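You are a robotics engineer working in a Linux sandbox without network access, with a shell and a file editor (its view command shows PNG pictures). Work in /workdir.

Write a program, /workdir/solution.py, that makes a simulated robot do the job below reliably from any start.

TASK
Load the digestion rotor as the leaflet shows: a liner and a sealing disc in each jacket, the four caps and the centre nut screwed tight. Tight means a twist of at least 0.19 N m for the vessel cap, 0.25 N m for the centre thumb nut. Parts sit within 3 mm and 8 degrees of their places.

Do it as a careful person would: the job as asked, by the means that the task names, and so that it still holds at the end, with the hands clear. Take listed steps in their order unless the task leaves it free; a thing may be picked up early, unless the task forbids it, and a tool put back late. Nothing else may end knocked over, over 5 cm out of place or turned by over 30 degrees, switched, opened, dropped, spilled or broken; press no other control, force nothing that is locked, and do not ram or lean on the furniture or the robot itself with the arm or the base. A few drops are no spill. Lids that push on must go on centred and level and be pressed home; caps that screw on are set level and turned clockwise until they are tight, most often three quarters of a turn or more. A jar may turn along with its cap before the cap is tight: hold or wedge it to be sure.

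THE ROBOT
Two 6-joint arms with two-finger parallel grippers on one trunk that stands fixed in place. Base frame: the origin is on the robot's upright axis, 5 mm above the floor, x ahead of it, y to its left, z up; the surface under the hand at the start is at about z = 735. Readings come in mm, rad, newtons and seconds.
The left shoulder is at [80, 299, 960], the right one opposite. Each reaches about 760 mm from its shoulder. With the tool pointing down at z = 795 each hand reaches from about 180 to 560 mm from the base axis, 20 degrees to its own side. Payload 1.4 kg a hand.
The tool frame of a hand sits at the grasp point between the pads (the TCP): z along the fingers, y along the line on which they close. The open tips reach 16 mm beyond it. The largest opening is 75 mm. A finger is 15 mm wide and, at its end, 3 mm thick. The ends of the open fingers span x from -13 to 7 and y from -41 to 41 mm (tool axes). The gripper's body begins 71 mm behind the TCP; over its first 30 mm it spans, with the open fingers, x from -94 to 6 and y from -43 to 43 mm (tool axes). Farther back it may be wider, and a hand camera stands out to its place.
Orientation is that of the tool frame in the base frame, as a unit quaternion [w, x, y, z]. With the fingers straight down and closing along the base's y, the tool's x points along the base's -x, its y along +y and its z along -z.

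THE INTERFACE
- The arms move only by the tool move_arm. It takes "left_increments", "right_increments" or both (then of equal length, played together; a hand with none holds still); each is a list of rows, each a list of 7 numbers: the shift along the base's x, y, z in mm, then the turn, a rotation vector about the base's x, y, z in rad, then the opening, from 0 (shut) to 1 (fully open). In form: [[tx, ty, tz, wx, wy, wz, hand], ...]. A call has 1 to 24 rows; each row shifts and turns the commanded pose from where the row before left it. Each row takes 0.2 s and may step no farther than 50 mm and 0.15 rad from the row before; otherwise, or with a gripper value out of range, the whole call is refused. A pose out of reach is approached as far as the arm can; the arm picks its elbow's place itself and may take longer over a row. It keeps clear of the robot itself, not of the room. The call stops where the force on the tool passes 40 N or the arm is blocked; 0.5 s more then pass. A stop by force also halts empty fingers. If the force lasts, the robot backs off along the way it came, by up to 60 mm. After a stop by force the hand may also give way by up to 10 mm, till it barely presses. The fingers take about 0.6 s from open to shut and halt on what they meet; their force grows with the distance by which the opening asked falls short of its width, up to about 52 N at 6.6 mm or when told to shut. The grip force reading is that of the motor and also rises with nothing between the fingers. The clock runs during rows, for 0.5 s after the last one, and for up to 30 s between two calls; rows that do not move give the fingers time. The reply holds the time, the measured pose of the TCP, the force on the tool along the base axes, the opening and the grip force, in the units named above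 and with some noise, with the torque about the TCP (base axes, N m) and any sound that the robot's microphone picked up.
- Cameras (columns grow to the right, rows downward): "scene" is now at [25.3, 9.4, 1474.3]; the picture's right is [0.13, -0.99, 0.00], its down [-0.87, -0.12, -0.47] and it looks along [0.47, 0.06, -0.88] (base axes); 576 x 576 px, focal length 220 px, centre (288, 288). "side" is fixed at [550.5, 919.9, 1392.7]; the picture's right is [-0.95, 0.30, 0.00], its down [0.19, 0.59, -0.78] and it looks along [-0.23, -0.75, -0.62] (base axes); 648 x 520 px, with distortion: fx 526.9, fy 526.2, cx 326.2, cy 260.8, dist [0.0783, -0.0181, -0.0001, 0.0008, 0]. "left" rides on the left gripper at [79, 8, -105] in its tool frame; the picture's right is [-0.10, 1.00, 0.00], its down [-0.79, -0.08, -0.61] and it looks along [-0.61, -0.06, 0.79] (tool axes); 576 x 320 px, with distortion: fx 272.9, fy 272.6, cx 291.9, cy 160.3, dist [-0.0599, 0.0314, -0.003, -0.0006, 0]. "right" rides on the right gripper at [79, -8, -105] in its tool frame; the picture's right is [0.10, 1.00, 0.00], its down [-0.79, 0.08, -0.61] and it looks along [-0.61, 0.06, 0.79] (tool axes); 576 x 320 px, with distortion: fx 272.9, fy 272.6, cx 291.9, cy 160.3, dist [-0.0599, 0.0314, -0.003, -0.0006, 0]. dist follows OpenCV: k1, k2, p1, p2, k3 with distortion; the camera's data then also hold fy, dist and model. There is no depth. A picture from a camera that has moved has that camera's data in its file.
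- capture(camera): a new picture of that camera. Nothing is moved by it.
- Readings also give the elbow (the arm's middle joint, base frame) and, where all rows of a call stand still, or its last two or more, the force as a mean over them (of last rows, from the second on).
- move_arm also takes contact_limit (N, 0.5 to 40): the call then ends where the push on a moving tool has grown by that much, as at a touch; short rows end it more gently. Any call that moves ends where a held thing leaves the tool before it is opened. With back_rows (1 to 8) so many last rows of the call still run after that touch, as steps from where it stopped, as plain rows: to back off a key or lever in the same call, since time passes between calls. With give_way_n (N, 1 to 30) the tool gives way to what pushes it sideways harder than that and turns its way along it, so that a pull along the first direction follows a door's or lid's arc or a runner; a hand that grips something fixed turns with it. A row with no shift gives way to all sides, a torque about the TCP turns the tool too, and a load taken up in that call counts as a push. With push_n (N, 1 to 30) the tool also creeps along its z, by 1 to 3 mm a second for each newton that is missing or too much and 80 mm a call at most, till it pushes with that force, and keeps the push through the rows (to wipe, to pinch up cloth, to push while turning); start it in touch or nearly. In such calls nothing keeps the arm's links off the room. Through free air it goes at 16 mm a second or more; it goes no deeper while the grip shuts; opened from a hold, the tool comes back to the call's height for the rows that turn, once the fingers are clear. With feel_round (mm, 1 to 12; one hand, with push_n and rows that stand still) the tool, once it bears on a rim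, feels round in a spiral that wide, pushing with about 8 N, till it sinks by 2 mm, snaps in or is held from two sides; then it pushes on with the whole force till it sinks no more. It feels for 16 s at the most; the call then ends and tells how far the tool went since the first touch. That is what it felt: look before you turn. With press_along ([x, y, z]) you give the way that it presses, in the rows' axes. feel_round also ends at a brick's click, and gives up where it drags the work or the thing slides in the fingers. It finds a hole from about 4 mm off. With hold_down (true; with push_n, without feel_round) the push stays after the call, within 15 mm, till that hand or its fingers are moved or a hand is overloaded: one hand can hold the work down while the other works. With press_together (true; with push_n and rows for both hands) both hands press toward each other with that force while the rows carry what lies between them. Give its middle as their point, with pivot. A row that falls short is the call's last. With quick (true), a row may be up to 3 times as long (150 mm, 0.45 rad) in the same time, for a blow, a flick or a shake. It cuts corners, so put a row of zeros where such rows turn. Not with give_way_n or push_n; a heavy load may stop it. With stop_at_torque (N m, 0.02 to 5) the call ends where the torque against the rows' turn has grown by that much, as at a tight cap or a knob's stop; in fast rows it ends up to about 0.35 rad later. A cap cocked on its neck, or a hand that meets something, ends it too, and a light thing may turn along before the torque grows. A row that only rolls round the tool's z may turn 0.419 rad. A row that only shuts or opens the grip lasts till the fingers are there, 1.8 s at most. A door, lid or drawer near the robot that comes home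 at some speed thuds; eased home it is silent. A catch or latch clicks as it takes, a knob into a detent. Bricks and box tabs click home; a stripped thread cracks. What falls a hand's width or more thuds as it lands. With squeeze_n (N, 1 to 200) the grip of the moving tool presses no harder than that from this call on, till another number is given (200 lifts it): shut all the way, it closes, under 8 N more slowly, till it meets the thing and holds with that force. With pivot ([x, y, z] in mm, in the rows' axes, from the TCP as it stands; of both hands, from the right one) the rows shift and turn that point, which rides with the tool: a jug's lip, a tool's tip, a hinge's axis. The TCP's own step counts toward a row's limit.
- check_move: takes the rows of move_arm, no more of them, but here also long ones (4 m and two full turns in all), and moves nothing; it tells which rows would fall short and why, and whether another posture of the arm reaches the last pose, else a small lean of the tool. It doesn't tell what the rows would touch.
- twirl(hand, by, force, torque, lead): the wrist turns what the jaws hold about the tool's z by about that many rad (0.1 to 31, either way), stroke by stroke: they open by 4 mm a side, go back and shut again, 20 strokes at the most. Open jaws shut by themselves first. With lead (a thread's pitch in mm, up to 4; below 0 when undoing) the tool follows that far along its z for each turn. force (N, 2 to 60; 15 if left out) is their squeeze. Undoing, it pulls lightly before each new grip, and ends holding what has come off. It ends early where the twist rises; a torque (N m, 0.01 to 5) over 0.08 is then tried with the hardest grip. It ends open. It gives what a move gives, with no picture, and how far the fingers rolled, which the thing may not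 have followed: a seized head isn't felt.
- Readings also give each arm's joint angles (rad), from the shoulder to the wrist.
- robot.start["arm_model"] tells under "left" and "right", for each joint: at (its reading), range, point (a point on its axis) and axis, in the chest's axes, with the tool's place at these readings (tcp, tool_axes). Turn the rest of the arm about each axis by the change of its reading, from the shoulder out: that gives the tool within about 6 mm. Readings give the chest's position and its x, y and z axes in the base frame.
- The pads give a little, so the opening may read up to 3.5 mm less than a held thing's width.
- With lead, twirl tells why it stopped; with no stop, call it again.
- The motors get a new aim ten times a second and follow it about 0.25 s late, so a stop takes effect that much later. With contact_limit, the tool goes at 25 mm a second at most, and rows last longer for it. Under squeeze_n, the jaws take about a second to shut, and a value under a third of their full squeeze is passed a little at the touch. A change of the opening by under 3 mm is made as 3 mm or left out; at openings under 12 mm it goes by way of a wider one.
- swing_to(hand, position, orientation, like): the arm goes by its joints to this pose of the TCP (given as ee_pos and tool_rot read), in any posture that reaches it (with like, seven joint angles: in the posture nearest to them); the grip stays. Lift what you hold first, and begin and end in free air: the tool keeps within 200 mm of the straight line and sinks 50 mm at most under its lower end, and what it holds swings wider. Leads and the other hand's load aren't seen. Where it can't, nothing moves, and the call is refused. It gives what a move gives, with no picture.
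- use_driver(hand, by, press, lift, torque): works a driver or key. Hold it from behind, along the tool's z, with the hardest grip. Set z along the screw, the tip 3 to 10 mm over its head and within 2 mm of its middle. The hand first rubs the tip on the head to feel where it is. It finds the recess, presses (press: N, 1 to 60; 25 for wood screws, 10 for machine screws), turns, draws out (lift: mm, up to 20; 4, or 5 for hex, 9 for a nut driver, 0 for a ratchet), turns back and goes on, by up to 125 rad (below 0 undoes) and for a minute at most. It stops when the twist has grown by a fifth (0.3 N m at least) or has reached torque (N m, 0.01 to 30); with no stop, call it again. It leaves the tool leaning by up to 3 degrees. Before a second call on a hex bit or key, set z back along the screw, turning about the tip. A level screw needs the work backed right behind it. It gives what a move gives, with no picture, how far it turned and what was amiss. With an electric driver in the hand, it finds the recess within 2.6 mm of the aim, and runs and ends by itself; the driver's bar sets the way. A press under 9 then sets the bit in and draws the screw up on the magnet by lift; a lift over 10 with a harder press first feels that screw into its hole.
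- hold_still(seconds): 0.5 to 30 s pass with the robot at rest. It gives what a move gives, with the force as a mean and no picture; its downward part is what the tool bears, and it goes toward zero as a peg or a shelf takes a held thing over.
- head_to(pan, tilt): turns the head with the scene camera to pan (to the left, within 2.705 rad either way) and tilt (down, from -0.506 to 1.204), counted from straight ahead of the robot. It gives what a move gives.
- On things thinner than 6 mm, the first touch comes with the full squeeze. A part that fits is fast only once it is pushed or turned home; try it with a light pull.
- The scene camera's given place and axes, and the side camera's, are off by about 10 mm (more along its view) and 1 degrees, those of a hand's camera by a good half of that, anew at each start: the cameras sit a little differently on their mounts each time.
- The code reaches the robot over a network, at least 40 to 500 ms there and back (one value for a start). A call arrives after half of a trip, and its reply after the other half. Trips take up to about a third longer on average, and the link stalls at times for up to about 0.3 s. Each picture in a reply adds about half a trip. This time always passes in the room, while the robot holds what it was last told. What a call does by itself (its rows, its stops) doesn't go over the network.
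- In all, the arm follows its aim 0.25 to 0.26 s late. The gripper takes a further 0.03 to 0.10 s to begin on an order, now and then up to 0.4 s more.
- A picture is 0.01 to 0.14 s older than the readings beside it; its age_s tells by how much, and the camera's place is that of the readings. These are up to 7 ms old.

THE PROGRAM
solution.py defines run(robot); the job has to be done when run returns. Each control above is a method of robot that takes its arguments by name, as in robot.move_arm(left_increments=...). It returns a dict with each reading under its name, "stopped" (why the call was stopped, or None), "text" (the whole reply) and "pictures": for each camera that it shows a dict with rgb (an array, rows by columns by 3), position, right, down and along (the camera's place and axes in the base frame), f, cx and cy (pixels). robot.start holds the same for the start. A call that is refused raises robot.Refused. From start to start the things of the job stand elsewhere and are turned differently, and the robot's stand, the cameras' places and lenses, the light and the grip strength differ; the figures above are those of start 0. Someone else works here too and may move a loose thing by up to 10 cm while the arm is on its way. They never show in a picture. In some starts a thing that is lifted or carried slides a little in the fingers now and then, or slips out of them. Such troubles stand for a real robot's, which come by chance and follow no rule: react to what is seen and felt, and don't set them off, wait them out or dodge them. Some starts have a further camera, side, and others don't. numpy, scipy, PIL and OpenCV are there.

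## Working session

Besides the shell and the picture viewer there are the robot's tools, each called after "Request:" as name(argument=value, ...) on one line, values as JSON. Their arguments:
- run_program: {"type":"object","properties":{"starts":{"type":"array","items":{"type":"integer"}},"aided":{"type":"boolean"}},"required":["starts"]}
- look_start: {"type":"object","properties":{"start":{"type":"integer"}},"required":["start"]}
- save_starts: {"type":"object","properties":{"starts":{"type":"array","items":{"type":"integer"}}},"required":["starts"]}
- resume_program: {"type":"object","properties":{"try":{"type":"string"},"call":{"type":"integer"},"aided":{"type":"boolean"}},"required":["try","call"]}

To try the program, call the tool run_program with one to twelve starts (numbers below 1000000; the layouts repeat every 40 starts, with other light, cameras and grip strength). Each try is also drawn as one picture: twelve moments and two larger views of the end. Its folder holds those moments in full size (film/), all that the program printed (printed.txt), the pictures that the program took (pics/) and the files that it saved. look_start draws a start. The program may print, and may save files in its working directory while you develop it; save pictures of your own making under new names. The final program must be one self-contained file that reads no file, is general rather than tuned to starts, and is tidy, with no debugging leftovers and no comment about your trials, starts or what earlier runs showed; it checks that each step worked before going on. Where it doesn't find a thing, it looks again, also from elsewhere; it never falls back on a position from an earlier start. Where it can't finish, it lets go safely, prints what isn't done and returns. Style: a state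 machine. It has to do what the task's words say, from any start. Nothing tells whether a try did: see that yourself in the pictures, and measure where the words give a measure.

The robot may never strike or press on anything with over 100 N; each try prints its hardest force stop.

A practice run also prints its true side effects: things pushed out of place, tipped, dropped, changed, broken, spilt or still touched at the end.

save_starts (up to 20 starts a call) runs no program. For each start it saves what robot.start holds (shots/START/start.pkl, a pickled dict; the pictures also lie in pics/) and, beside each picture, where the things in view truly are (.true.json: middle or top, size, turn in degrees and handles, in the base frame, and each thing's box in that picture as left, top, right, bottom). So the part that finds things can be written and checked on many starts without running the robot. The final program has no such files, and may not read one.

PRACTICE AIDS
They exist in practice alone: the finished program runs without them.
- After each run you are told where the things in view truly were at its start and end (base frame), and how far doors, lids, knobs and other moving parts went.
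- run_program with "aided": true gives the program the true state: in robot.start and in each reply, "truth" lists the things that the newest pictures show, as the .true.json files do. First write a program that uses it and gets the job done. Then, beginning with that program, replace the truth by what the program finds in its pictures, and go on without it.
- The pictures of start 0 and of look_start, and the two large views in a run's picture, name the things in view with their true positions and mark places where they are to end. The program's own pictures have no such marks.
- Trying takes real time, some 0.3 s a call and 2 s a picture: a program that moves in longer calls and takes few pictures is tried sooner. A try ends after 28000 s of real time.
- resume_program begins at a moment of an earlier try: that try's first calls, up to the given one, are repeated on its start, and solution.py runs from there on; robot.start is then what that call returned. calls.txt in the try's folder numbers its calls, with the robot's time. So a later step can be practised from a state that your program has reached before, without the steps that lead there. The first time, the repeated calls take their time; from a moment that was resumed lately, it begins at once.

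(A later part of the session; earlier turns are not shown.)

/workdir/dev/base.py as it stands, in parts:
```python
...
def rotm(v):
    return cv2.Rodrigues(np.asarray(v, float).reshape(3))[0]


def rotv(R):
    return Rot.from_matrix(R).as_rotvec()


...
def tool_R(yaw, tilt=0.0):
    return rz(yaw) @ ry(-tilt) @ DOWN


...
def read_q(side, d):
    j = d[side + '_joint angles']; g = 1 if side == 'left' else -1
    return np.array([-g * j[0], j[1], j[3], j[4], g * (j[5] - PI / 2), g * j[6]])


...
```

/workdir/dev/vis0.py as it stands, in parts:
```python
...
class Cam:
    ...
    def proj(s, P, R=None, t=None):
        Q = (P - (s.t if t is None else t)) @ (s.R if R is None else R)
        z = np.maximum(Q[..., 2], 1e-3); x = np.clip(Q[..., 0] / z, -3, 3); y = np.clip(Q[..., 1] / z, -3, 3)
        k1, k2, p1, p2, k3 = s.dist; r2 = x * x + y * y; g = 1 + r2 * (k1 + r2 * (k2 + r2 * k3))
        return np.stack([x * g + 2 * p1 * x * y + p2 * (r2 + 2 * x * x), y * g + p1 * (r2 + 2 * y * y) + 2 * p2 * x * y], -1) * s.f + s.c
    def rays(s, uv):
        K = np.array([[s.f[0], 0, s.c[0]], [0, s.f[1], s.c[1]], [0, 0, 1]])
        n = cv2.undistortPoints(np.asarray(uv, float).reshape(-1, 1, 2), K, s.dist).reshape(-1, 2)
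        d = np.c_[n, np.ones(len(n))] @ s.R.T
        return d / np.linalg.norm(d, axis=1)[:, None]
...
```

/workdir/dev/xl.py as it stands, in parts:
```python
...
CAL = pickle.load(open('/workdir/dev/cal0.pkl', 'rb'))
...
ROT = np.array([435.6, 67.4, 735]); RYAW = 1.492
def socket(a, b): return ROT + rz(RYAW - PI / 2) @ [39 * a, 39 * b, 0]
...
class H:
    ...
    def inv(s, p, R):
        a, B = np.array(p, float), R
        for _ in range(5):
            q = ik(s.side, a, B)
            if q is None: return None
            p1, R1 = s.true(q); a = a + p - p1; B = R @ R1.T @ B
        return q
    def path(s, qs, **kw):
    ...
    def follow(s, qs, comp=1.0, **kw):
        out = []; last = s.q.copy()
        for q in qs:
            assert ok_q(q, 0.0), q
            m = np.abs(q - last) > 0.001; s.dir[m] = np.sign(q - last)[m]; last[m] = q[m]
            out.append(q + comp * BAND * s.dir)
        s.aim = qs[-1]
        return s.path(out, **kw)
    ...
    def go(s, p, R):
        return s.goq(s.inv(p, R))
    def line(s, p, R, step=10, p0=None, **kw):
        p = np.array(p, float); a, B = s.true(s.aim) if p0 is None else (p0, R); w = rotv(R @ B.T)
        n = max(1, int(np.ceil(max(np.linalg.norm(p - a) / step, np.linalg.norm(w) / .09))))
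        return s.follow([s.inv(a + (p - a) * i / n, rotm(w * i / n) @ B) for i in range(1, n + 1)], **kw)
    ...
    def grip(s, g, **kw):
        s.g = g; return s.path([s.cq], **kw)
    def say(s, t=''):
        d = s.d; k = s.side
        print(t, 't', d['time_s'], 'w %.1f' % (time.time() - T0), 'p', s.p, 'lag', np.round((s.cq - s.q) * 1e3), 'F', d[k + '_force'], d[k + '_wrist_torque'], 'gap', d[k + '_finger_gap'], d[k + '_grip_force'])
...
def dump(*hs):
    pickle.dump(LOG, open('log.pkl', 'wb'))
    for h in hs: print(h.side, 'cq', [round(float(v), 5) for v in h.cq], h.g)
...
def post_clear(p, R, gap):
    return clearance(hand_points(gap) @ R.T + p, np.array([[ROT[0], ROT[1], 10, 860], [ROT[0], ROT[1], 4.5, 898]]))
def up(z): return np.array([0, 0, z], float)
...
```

```bash
cd /workdir; cat runs/015*/out.txt | sed 's/ p \[[^]]*\]//; s/  */ /g' | grep -v "gap 47"
```

```text
[ 1.05 1.12 177.11] t 144.0 w 7.9 lag [-3. 17. 8. -3. 2. 5.] F [-1.9, -1.3, 4.3] [-0.21, 0.15, 0.02] gap 37.0 52.2
arc -0.004 [ 0.38 2.2 177.92] t 146.9 w 14.1 lag [ 1. -6. 2. 4. -6. -9.] F [0.5, -0.4, 1.5] [-0.22, 0.19, 0.15] gap 37.0 52.0
arc -0.009 [ 1.07 0.73 177.13] t 148.9 w 17.9 lag [ 2. 26. -25. 32. -1. -18.] F [-5.2, -7.4, -1.6] [-0.3, 0.01, 0.14] gap 37.0 51.8
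arc -0.007 [ 1.1 0.4 176.99] t 150.5 w 20.9 lag [ 0. 21. -17. 21. 7. -15.] F [-5.7, -7.9, -2.3] [-0.22, 0.13, 0.08] gap 37.0 52.0
pull t 153.1 w 26.0 lag [ -2. -5. -27. 31. 18. 15.] F [-9.3, -13.0, -8.0] [0.45, -0.53, 0.03] gap 37.0 52.0
arc -0.007 [ 0.94 0.5 177.65] t 161.8 w 38.4 lag [ 4. 17. -19. 24. -5. -15.] F [-8.6, -11.8, 1.0] [-0.12, -0.06, 0.11] gap 36.8 52.4
arc -0.014 [ -0.59 0.46 177.25] t 171.3 w 53.4 lag [ 2. 29. -40. 37. -7. -20.] F [0.7, -0.7, 0.0] [-0.42, 0.38, 0.09] gap 35.9 51.8
arc -0.007 [ -0.1 0.59 175.59] t 179.3 w 64.5 lag [ 1. 17. -21. 22. -3. -13.] F [-3.6, -7.3, -0.2] [-0.13, 0.11, 0.14] gap 36.3 52.0
arc -0.006 [ -0.75 0.65 175.08] t 188.3 w 77.3 lag [ 2. 16. -19. 19. -6. -12.] F [-5.1, -9.2, 0.2] [-0.16, 0.25, 0.12] gap 36.8 52.2
arc -0.003 [ -1.41 -1.28 175. ] t 192.8 w 82.0 lag [ -5. 30. -43. 29. 9. 3.] F [-2.9, -0.4, -0.7] [-0.03, -0.12, -0.1] gap 46.8 0.1
arc -0.010 [ -0.62 0.6 174.05] t 196.7 w 89.2 lag [ 2. 17. -21. 22. -7. -15.] F [-2.8, -4.7, -0.7] [-0.28, 0.25, 0.1] gap 37.0 51.6
arc -0.008 [ -0.42 0.84 174.91] t 205.4 w 101.5 lag [ 1. 17. -17. 19. -2. -14.] F [3.1, 2.6, 0.2] [0.02, -0.07, 0.13] gap 36.8 51.9
arc 0.001 [ -0.64 -1.13 174.76] t 209.5 w 106.5 lag [ -4. 20. -20. 14. 9. 7.] F [5.5, 5.2, 2.4] [-0.07, 0.06, 0.02] gap 46.8 0.0
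arc -0.006 [ -0.54 0.68 172.88] t 213.5 w 114.0 lag [ 2. 19. -26. 26. -7. -11.] F [0.9, 0.5, 0.6] [-0.24, 0.12, 0.07] gap 36.1 51.1
arc -0.011 [ -0.05 0.51 173.03] t 222.0 w 128.4 lag [ 3. 18. -21. 23. -6. -18.] F [-7.6, -11.1, -1.0] [-0.32, 0.23, 0.13] gap 36.1 52.2
arc -0.008 [ -0.39 0.81 173.88] t 230.2 w 140.3 lag [ 1. 19. -17. 19. -4. -14.] F [2.5, 1.9, 0.3] [-0.08, 0.05, 0.13] gap 36.8 52.4
arc -0.012 [ -0.26 0.46 172.21] t 237.8 w 150.8 lag [ 2. 22. -28. 28. -6. -18.] F [-8.0, -11.9, 0.3] [-0.19, -0.02, 0.14] gap 37.0 52.1
arc -0.006 [ -0.4 0.58 172.09] t 246.4 w 162.3 lag [ 0. 21. -25. 24. 1. -11.] F [-1.5, -4.3, -0.3] [-0.26, 0.22, 0.08] gap 37.0 51.7
arc 0.000 [ -1.74 -1.35 171.23] t 251.4 w 167.9 lag [ -6. 32. -45. 31. 12. 8.] F [-11.3, -7.9, -2.6] [-0.04, -0.12, -0.09] gap 46.8 0.0
arc -0.006 [ -0.57 0.43 171.24] t 255.6 w 175.1 lag [ 2. 16. -14. 14. -6. -11.] F [1.9, 2.2, -0.2] [-0.06, 0.02, 0.05] gap 36.3 52.2
arc -0.019 [ -0.06 0.13 171.02] t 263.2 w 187.2 lag [ 2. 19. -20. 23. -4. -27.] F [-3.2, -5.3, 0.8] [-0.57, 0.47, 0.11] gap 35.9 51.0
arc -0.017 [ -0.91 0.38 171.35] t 271.2 w 200.2 lag [ 2. 25. -26. 24. -9. -24.] F [0.5, 0.1, -0.2] [-0.4, 0.38, 0.08] gap 36.8 52.6
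arc -0.006 [ 1.1 -0.61 171.17] t 279.3 w 212.4 lag [ 4. 18. -13. 15. 0. -16.] F [2.0, 1.2, 0.0] [-0.17, -0.14, 0.12] gap 37.0 51.9
arc -0.004 [ -0.81 0.9 169.73] t 288.4 w 226.3 lag [ -0. 15. -10. 11. -1. -8.] F [2.0, 3.2, -0.1] [-0.11, 0.01, 0.13] gap 37.0 51.5
arc 0.002 [ -0.99 -0.61 169.75] t 292.5 w 231.4 lag [ -5. 27. -31. 23. 9. 10.] F [-6.9, -3.9, -1.7] [-0.04, -0.11, -0.1] gap 46.8 0.1
arc -0.002 [ 0.09 0.45 168.93] t 296.4 w 238.9 lag [ 1. 10. -2. 6. -0. -9.] F [-6.6, -11.6, 0.3] [-0.16, -0.11, 0.08] gap 36.3 52.1
arc -0.009 [ -0.08 0.59 168.13] t 305.1 w 254.2 lag [ 0. 12. -6. 10. 1. -15.] F [-0.7, -2.1, -0.6] [-0.19, -0.04, 0.09] gap 35.9 52.0
arc -0.063 [ -8.69 4.37 168.98] t 312.2 w 266.0 lag [ -7. 21. -12. 7. -37. -58.] F [-0.5, -2.6, 0.0] [0.01, -0.04, 0.63] gap 37.0 52.4
left cq [-0.07329, 0.23032, 2.00833, 0.57692, -0.67899, -1.11038] 1
right cq [0.86637, 0.88594, 0.88331, 1.07562, -0.4406, -1.00654] 0.0
```

```bash
cd /workdir; cp solution.py dev/e15.py; cat > solution.py <<'E'
import sys; sys.path.insert(0, '/workdir/dev')
from xl import *
def yaw_of(R): return math.atan2(-R[0, 1], R[1, 1])
def bias(L):
    q = L.cq.copy(); out = []
    for sg in (1, -1, 1, -1):
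        L.path([q + sg * 0.025]); L.path([q - sg * 0.005, q - sg * 0.01]); out.append((L.cq - L.q) * 1e3)
    print('bias', np.mean(out, 0))
def run(robot):
    sys.stdout = open('out.txt', 'w', buffering=1)
    L = H(robot, 'left'); R = H(robot, 'right')
    try:
        R.go([400, -250, 960], tool_R(0, 0.2))
        T = tool_R(-0.6, 0.4); L.g = 0.6
        L.go(ROT + up(230), T); bias(L)
        L.line(ROT + up(112), T, 15); L.grip(0.0); L.say('post')
        q0 = L.cq.copy()
        d = L.follow([L.inv(ROT + up(112), rz(-0.04 * i) @ T) for i in range(1, 12)], stop_at_torque=0.2); L.say('torque'); print(yaw_of(L.R) + 0.6, d['text'][:300])
        print(robot.check_move(left_increments=[[0, 0, 0, 0, 0, 0, 0]])['text'])
        L.cq = L.q.copy(); L.path([L.cq]); L.say('zero'); L.grip(0.6); L.say('open')
        L.aim = L.q; L.line(ROT + up(230), T, 15); bias(L)
        P = np.array([400, -40, 735.]) ; T = tool_R(-0.8, 0.4)
        L.go(P + up(230), T)
        for name, steps in (('slow', [4] * 6), ('mid', [8] * 3), ('fast', [12] * 2), ('one', [24]), ('short', [12])):
            E = []
            for k in range(7):
                p = P + [3 * math.cos(k), 3 * math.sin(k), 80]
                L.line(p + up(sum(steps) + 30), T, 25); L.line(p + up(sum(steps)), T, 15); e0 = L.p - p - up(sum(steps))
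                L.line(p, T, steps[0] + .01); E.append(np.r_[e0, L.p - p, (L.cq - L.q) * 1e3])
            print(name, np.mean(E, 0), '\n    ', np.std(E, 0))
        S = socket(-1, -1); T = tool_R(RYAW - PI / 2 - PI / 3, 0.3); print('clear', post_clear(S + up(37), T, 56)); 
        L.g = 0.0; T = tool_R(-1.0, 0.3); print('clear', post_clear(S + up(37), T, 0))
        L.line(P + up(200), T, 20); L.line(S + up(200), T, 20); L.line(S + up(38), T, 12); L.say('in socket')
        for k in range(1, 5):
            L.line(S + [-10 * k, -25 * k, 38], T, 6); L.say('drag')
        L.line(L.p + up(100), T, 15)
    finally:
        dump(L, R)
E
```

```text
(no output)
```

Request:
run_program(starts=[0], aided=true)

```text
start 0: the program ran to its end; ended at 190 s after 139 calls; force stops 0; side effects: none; picture: runs/016_start0/film.png
truly, at the start (base frame, mm): pressure jacket middle [410.0, 337.0, 775.0], turned -40.0 degrees; sample liner middle [451.0, 263.0, 771.0], turned -116.0 degrees; sealing disc middle [207.0, -15.0, 744.0], turned 150.0 degrees; pressure jacket middle [598.0, 395.0, 775.0], turned 15.0 degrees; sample liner middle [316.0, 394.0, 771.0], turned -119.0 degrees; sealing disc middle [370.0, 199.0, 744.0], turned 57.0 degrees; pressure jacket middle [445.0, 482.0, 775.0], turned 100.0 degrees; sample liner middle [371.0, 492.0, 771.0], turned -125.0 degrees; sealing disc middle [605.0, 32.0, 744.0], turned 71.0 degrees; pressure jacket middle [678.0, 99.0, 775.0], turned -111.0 degrees; sample liner middle [255.0, 209.0, 771.0], turned 98.0 degrees; sealing disc middle [298.0, 8.0, 744.0], turned -138.0 degrees; rotor shield middle [426.0, -161.0, 747.0], turned -88.0 degrees; vessel cap middle [255.0, -85.0, 754.0], turned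 -103.0 degrees; vessel cap middle [465.0, -337.0, 754.0], turned 78.0 degrees; vessel cap middle [584.0, -360.0, 754.0], turned -101.0 degrees
truly, at the end (base frame, mm): pressure jacket middle [410.0, 337.0, 775.0], turned -40.0 degrees; sample liner middle [451.0, 263.0, 771.0], turned -116.0 degrees; sealing disc middle [207.0, -15.0, 744.0], turned 150.0 degrees; pressure jacket middle [598.0, 395.0, 775.0], turned 15.0 degrees; sample liner middle [316.0, 394.0, 771.0], turned -119.0 degrees; sealing disc middle [370.0, 199.0, 744.0], turned 57.0 degrees; pressure jacket middle [445.0, 482.0, 775.0], turned 100.0 degrees; sample liner middle [371.0, 492.0, 771.0], turned -125.0 degrees; sealing disc middle [605.0, 32.0, 744.0], turned 71.0 degrees; pressure jacket middle [678.0, 99.0, 775.0], turned -111.0 degrees; sample liner middle [255.0, 209.0, 771.0], turned 98.0 degrees; sealing disc middle [298.0, 8.0, 744.0], turned -138.0 degrees; rotor shield middle [426.0, -161.0, 747.0], turned -88.0 degrees; vessel cap middle [255.0, -85.0, 754.0], turned -103.0 degrees; vessel cap middle [465.0, -337.0, 754.0], turned 78.0 degrees; vessel cap middle [584.0, -360.0, 754.0], turned -101.0 degrees
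```

```bash
cd /workdir; cat runs/016*/out.txt | sed 's/  */ /g'; python3 - <<'E'
import pickle,numpy as np,glob
from PIL import Image
ims=[pickle.load(open(f'runs/013_start{k}/log.pkl','rb'))[0]['pic']['rgb'][130:450] for k in (3, 5, 8, 11, 14, 17, 22, 24, 27, 33, 36, 39)]
Image.fromarray(np.vstack([np.hstack(ims[i:i+3]) for i in range(0,12,3)])).save('v/a.png')
E
```

```text
bias [ 0.2 0.42 -1.83 0.21 -0.27 -1.16]
post t 17.5 w 12.1 p [434.86 67.69 847.92] lag [-3. 19. 4. -9. 7. 7.] F [-0.8, 0.4, 1.8] [-0.07, 0.11, -0.13] gap 19.5 51.7
 STOP stopped in row 3 (left hand): the torque grew by the amount asked; the commanded pose is now the measured one
 | stopped in row 3 (left hand): the torque grew by the amount asked; the commanded pose is now the measured one
torque t 18.7 w 13.7 p [435.64 67.79 848.5 ] lag [ 27. 34. -37. 61. -172. -408.] F [1.3, 0.5, -1.2] [-0.21, -0.06, -0.27] gap 19.5 52.3
-0.0331099828128244 time_s: 18.7
left_ee_pos: [434.3, 61.3, 855.3]
left_tool_rot: [0.213, 0.295, 0.928, -0.079]
left_force: [1.3, 0.5, -1.2]
left_wrist_torque: [-0.21, -0.06, -0.27]
left_finger_gap: 19.5
left_grip_force: 52.3
left_joint angles: [0.555, 0.499, 0.0, 1.726, 0.459, 1.524, -0.049]
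left_elbow: [184.1, 222.9,
every row is in reach
zero t 20.1 w 15.1 p [435.52 67.68 848.41] lag [-0. -0. -0. 0. 2. 0.] F [0.5, 0.7, -0.8] [-0.07, 0.11, -0.18] gap 19.5 52.3
open t 21.3 w 16.0 p [435.15 67.32 848.32] lag [ 0. -0. -0. -0. 0. -12.] F [2.0, 0.2, 1.1] [0.0, 0.07, -0.07] gap 45.6 0.1
bias [ -0.48 -2.07 -8.8 4.24 -5.93 -19.62]
slow [ -0.26 -1.16 0.38 -1.26 -0.09 -0.6 2.4 13.81 6.37 -9.99 -10.95 -25.24] 
 [1.59 0.9 0.71 0.51 0.53 0.41 4.02 1.95 2.5 2.51 5.79 2.28]
mid [ -0.83 -0.35 0.67 -1.06 0.38 0.25 4.54 15.96 6.3 -12.01 -15.19 -27.39] 
 [1.17 0.71 1. 0.75 0.62 0.96 2.69 3.34 5.25 4.27 1.25 1.04]
fast [ 0.89 -0.79 2.2 -0.95 -1.01 1.18 0.52 12.55 16.67 -20.38 -14. -24.69] 
 [1.47 1.21 1.09 0.88 0.57 0.84 4.19 2.85 7.31 5.68 1.83 1.26]
one [ 0.22 -1.09 2.43 -0.81 0.04 1.13 -0.14 12.2 17.77 -24.57 -12.75 -23.5 ] 
 [0.35 1.23 1.02 0.59 1.24 1.41 3.47 2.87 4.62 5.87 1.8 2.22]
short [ -0.31 -0.94 2.39 -0.63 0.11 0.7 1.29 10.26 19.57 -25.7 -13.74 -23.25] 
 [1.07 1.09 0.94 1.42 1.25 0.98 3.47 4.28 8.06 3.34 1.2 2.03]
clear -9.324468149151173
clear 1.658730817926232
in socket t 180.2 w 123.8 p [391.91 30.19 775.91] lag [ 2. 17. 17. -26. -20. -18.] F [0.0, 0.9, 2.8] [0.02, -0.02, 0.0] gap 0.0 27.1
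drag t 182.0 w 125.3 p [386.1 20.89 773.33] lag [-15. 19. -12. -20. -42. -10.] F [-2.3, 6.6, 1.6] [-0.1, 0.07, -0.05] gap 0.0 26.3
drag t 183.8 w 127.2 p [385.29 18.4 773.87] lag [ -41. 18. -10. -64. -103. 9.] F [-1.9, 11.3, 3.2] [-0.04, 0.03, -0.03] gap 0.0 26.2
drag t 185.6 w 128.8 p [383.79 15.13 774.61] lag [ -58. 17. -12. -108. -177. 19.] F [0.9, 13.0, 4.9] [0.0, 0.0, -0.04] gap 0.0 26.6
drag t 187.4 w 130.8 p [377.56 5.22 775.48] lag [ -66. 19. -20. -144. -219. 27.] F [1.3, 16.5, 6.0] [0.16, -0.09, 0.06] gap 0.0 26.6
left cq [-0.74879, 0.50604, 1.55247, 0.71806, -0.10077, -0.21965] 0.0
right cq [0.13387, 0.21453, 1.64521, 1.03367, 0.00135, -0.12786] 1.0
```

View /workdir/v/a.png

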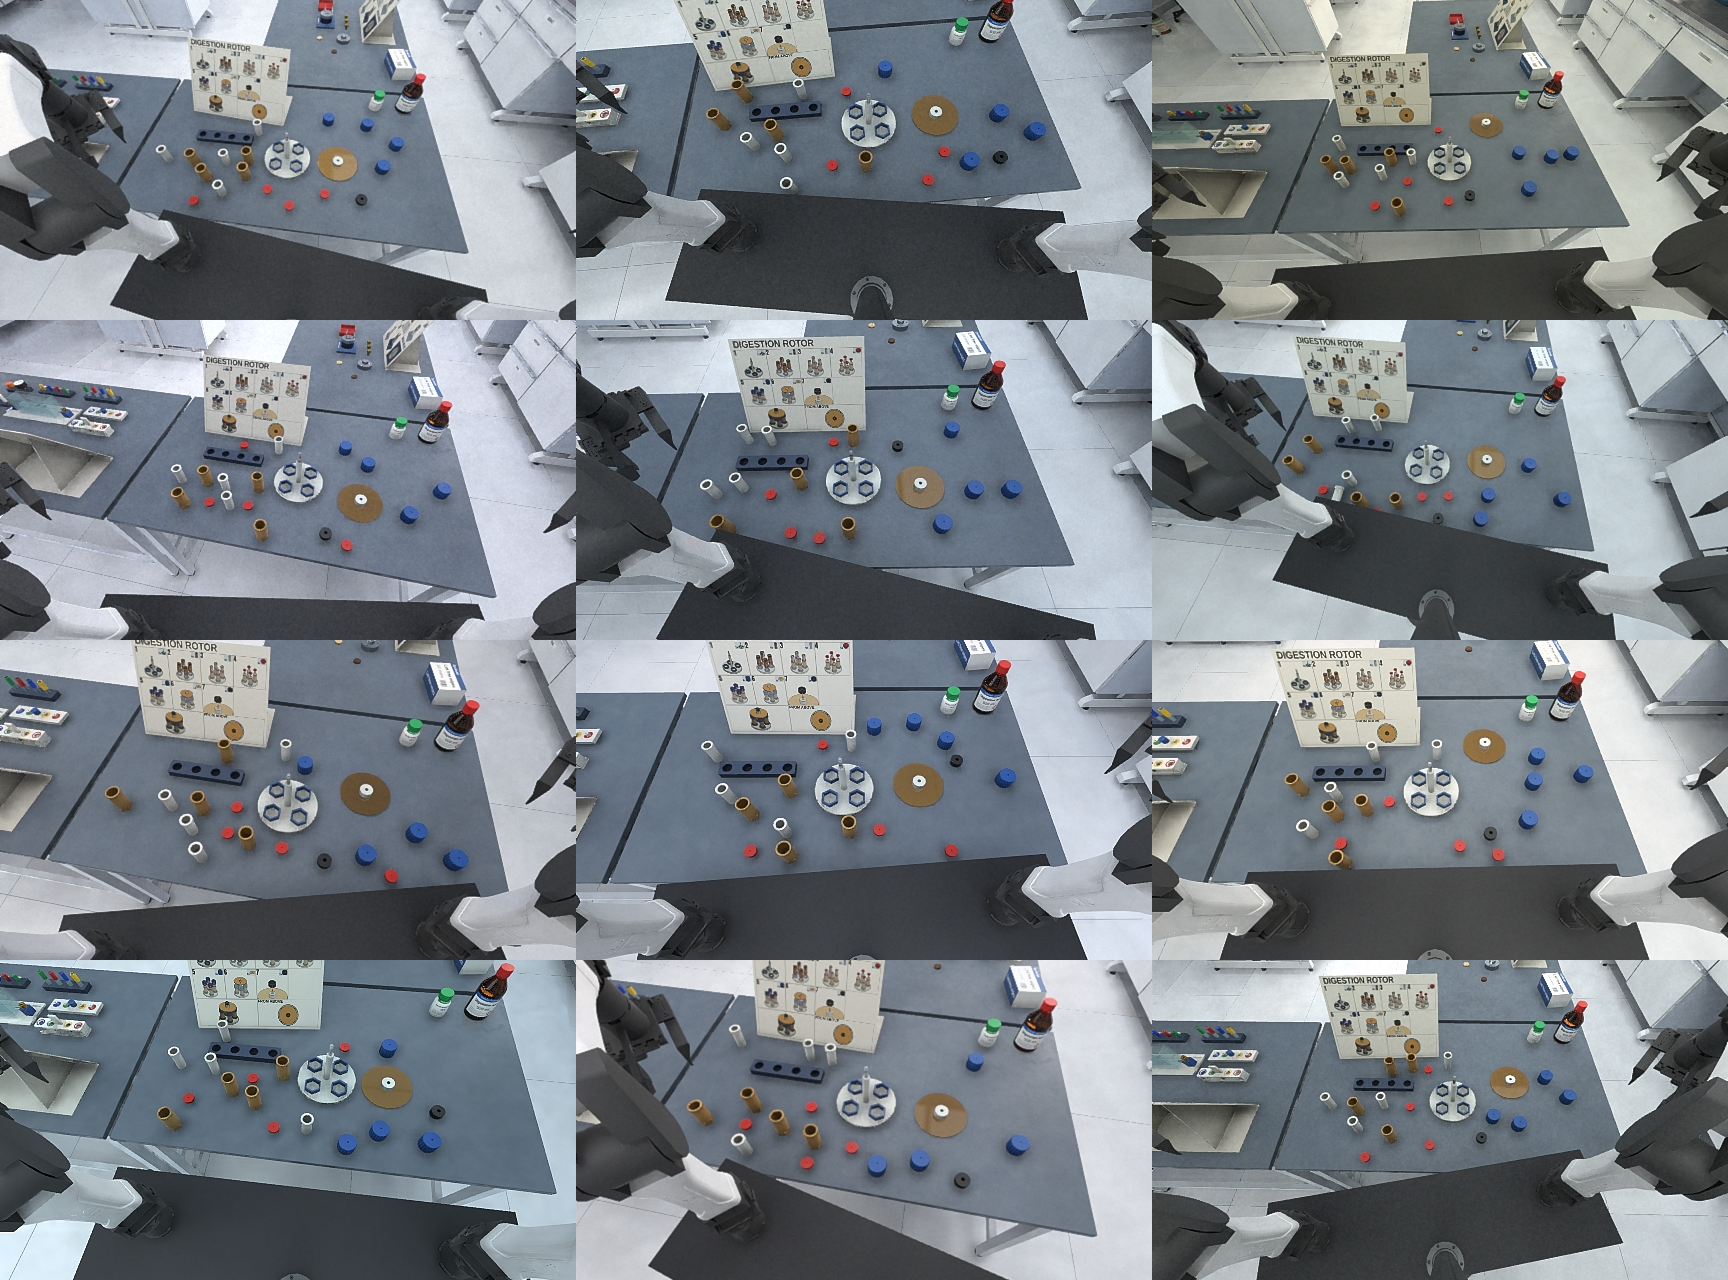

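```bash
cd /workdir/dev; cat > g2.py <<'E'
from xl import *
from PIL import Image
LOG = pickle.load(open('../runs/006_start0/log.pkl', 'rb'))
G=[l for l in LOG if l['tag']=='gap']
ims=[]
for l in (G[5],G[11]):
    P,Rm,tm=CAL[l['cam']]; c=Cam(l['pic'], rotm(P['mount'][:3])@Rm, tm+P['mount'][3:]); print(P['mount'])
    im=cv2.resize((255*(l['pic']['rgb']/255)**.6).astype(np.uint8),None,fx=3,fy=3,interpolation=cv2.INTER_CUBIC)
    g=l['d'][l['cam']+'_finger_gap']/2
    for s in (1,-1):
        for v in ((7,0,16),(7,2.5,16),(-4,0,16),(-20,.7,-3),(-40,1.5,-27),(-60,2,-43),(7,7,-12),(7,23,-52),(7,23,-62),(7,3,-62)):
            u=c.proj(np.array([v[0],s*(g+v[1]),v[2]])); cv2.circle(im,tuple(((u+.5)*3).astype(int)),3,(255,0,0),-1)
    ims.append(im[::-1,::-1])
Image.fromarray(np.vstack(ims)).save('../v/a.png')
for k in (0,1,2,3,1036):
    d=pickle.load(open(f'../shots/{k}/start.pkl','rb'))
    for s in ('left','right'):
        p,R=fk(s,read_q(s,d)); c=Cam(d['pictures'][s]); print(k,s,(c.t-d[s+'_ee_pos'])@R, np.degrees(rotv(R.T@c.R)))
print({k:v for k,v in d['pictures']['left'].items() if k!='rgb'})
L7 = pickle.load(open('../runs/007_start0/log.pkl', 'rb')); l=L7[0]; t,R=l['pose']; c=Cam(l['pic'],R,t)
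for u,v in ((583,270),(583,310),(863,352),(863,440)):
    d=c.rays([[575.5-u/1.5,319.5-v/1.5]])[0]; print([t+d*(x-t[0])/d[0] for x in (140,150,160,170)])
l=pickle.load(open('../runs/013_start5/log.pkl','rb'))[0]; c=Cam(l['pic'])
for u,v in ((700,189),(1064,211)):
    d=c.rays([[u-576,v+130]])[0]; print([c.t+d*(z-c.t[2])/d[2] for z in (890,900)])
E
python3 g2.py
```

```text
[0.   0.   0.   0.36 1.36 2.42]
[-0.01  0.01  0.    3.11  0.65  6.67]
0 left [  79.8     8.78 -104.57] [-28.41 -31.36  91.8 ]
0 right [  77.96   -8.28 -103.46] [-30.51 -27.71  81.13]
1 left [  79.91    8.87 -104.25] [-28.56 -31.43  91.82]
1 right [  78.28   -8.23 -103.08] [-30.63 -27.72  81.17]
2 left [  80.08    8.44 -104.54] [-28.52 -31.25  91.72]
2 right [  78.22   -8.49 -103.61] [-30.62 -27.73  81.17]
3 left [  80.15    8.54 -104.27] [-28.4  -31.34  91.8 ]
3 right [  78.29   -8.37 -103.62] [-30.46 -27.61  81.22]
1036 left [  79.86    8.4  -104.28] [-28.5  -31.36  91.75]
1036 right [  78.29   -8.2  -103.33] [-30.39 -27.73  81.  ]
{'position': array([ 178.1,  307.2, 1059.8]), 'right': array([ 0.1 ,  1.  , -0.01]), 'down': array([ 0.79, -0.07,  0.61]), 'along': array([ 0.61, -0.07, -0.79]), 'f': 272.9, 'cx': 291.9, 'cy': 160.3, 'fy': 272.6, 'dist': array([-0.06,  0.03, -0.  , -0.  ,  0.  ]), 'model': 'radial', 'age_s': 0.045}
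[array([ 140.  , -489.1 ,  847.61]), array([ 150.  , -462.16,  852.17]), array([ 160.  , -435.23,  856.72]), array([ 170.  , -408.29,  861.28])]
[array([ 140.  , -496.59,  774.97]), array([ 150.  , -469.37,  782.31]), array([ 160.  , -442.14,  789.66]), array([ 170.  , -414.92,  797.  ])]
[array([140.  , -29.18, 863.58]), array([150.  , -19.88, 867.53]), array([160.  , -10.58, 871.47]), array([170.  ,  -1.28, 875.42])]
[array([140.  , -30.18, 807.4 ]), array([150.  , -20.83, 813.5 ]), array([160.  , -11.49, 819.6 ]), array([170.  ,  -2.15, 825.7 ])]
[array([153.89, 399.68, 890.  ]), array([151.54, 392.83, 900.  ])]
[array([ 158.01, -444.46,  890.  ]), array([ 155.58, -436.7 ,  900.  ])]
```

View /workdir/v/a.png

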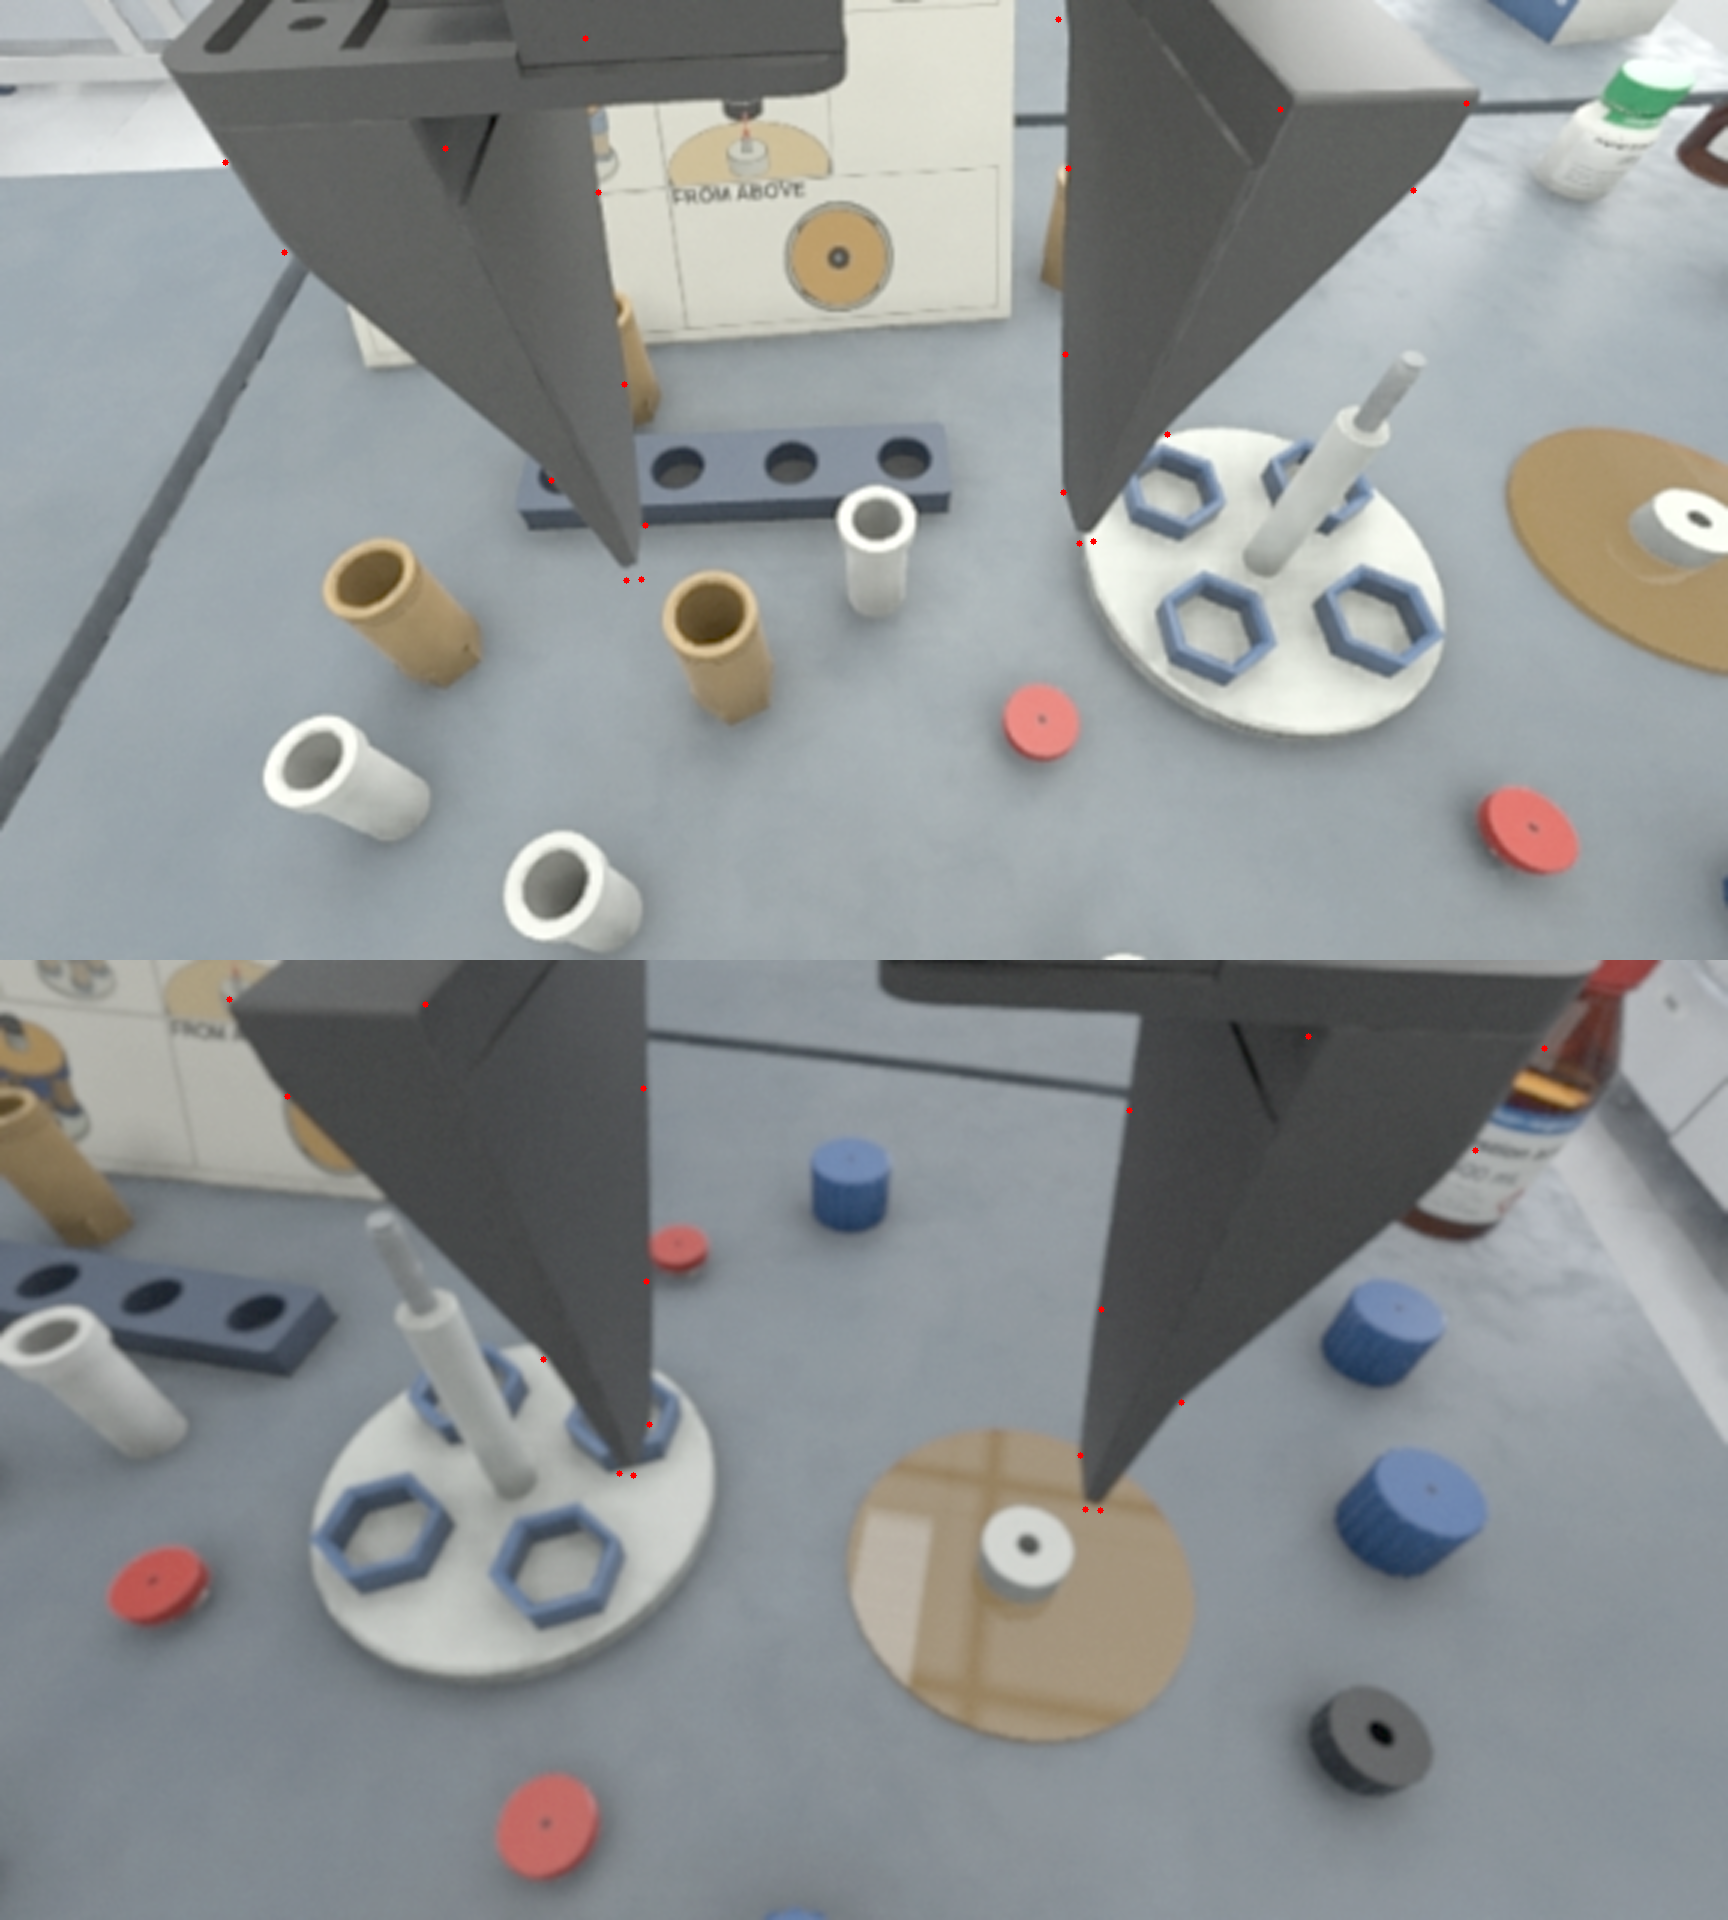

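```bash
cd /workdir; ls; ls dev runs; wc -l dev/*.py; cat dev/base.py
```

```text
dev
mont.py
pics
runs
shots
solution.py
start0
tools_sum.py
v
dev:
__pycache__
ba0.pkl
base.py
cal0.pkl
cam.py
coll.py
e1.py
e12.py
e15.py
e2.py
fit1.py
fit2.py
fit3.py
fit4.py
g1.py
g2.py
h0.py
mkcal.py
vis0.py
xl.py

runs:
003_start17
004_start0
006_start0
007_start0
008_start0
009_start0
010_start0
011_start0
012_start0
013_start11
013_start14
013_start17
013_start22
013_start24
013_start27
013_start3
013_start33
013_start36
013_start39
013_start5
013_start8
014_start0
015_start0
016_start0
   81 dev/base.py
   12 dev/cam.py
   32 dev/coll.py
   54 dev/e1.py
   32 dev/e12.py
   27 dev/e15.py
   39 dev/e2.py
   11 dev/fit1.py
   72 dev/fit2.py
   18 dev/fit3.py
   49 dev/fit4.py
   20 dev/g1.py
   25 dev/g2.py
   36 dev/h0.py
   14 dev/mkcal.py
  138 dev/vis0.py
  110 dev/xl.py
  770 total
import math
import time
import numpy as np
import cv2
from scipy.spatial.transform import Rotation as Rot

PI = math.pi
DOWN = np.diag([-1.0, 1.0, -1.0])


def rotm(v):
    return cv2.Rodrigues(np.asarray(v, float).reshape(3))[0]


def rotv(R):
    return Rot.from_matrix(R).as_rotvec()


def quat2m(q):
    return Rot.from_quat([q[1], q[2], q[3], q[0]]).as_matrix()


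def rx(a):
    c, s = math.cos(a), math.sin(a)
    return np.array([[1, 0, 0], [0, c, -s], [0, s, c]])


def ry(a):
    c, s = math.cos(a), math.sin(a)
    return np.array([[c, 0, s], [0, 1, 0], [-s, 0, c]])


def rz(a):
    c, s = math.cos(a), math.sin(a)
    return np.array([[c, -s, 0], [s, c, 0], [0, 0, 1]])


def tool_R(yaw, tilt=0.0):
    return rz(yaw) @ ry(-tilt) @ DOWN


ARM_BASE = {'left': np.array([60.0, 300.0, 960.0]), 'right': np.array([60.0, -300.0, 960.0])}
UPPER, FORE, FORE_BEND, LINK = 264.0, math.hypot(245, 60), math.atan2(60, 245), 74.0
WRIST_TO_TCP = np.array([44.0, 0.0, 166.3])
Q_LO = np.array([-2.58, -1.535, 0.035, -1.535, -1.535, -2.059])
Q_HI = np.array([2.58, 2.059, 3.054, 1.535, 1.535, 2.059])


def fk(side, q):
    a, s, e, w, b, c = q
    f = s + e - FORE_BEND
    pitch = s + e + w - PI
    r = 20 + UPPER * math.sin(s) + FORE * math.sin(f) - LINK * math.sin(pitch)
    h = UPPER * math.cos(s) + FORE * math.cos(f) - LINK * math.cos(pitch)
    R = rz(a) @ ry(pitch) @ rx(b) @ rz(c) @ DOWN
    return ARM_BASE[side] + [r * math.cos(a), r * math.sin(a), h] + R @ WRIST_TO_TCP, R


def ik(side, p, R):
    w = p - R @ WRIST_TO_TCP - ARM_BASE[side]
    a = math.atan2(w[1], w[0])
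    M = rz(-a) @ R @ DOWN
    pitch, b, c = math.atan2(M[0, 2], M[2, 2]), -math.asin(np.clip(M[1, 2], -1, 1)), math.atan2(M[1, 0], M[1, 1])
    r = math.hypot(w[0], w[1]) - 20 + LINK * math.sin(pitch)
    h = w[2] + LINK * math.cos(pitch)
    cb = (r * r + h * h - UPPER ** 2 - FORE ** 2) / (2 * UPPER * FORE)
    if abs(cb) > 1:
        return None
    bend = math.acos(cb)
    s = math.atan2(r, h) - math.atan2(FORE * math.sin(bend), UPPER + FORE * cb)
    e = bend + FORE_BEND
    return np.array([a, s, e, pitch + PI - s - e, b, c])


def read_q(side, d):
    j = d[side + '_joint angles']; g = 1 if side == 'left' else -1
    return np.array([-g * j[0], j[1], j[3], j[4], g * (j[5] - PI / 2), g * j[6]])


def ok_q(q, m=0.03):
    return q is not None and (q > Q_LO + m).all() and (q < Q_HI - m).all() and q[2] > 0.5
```

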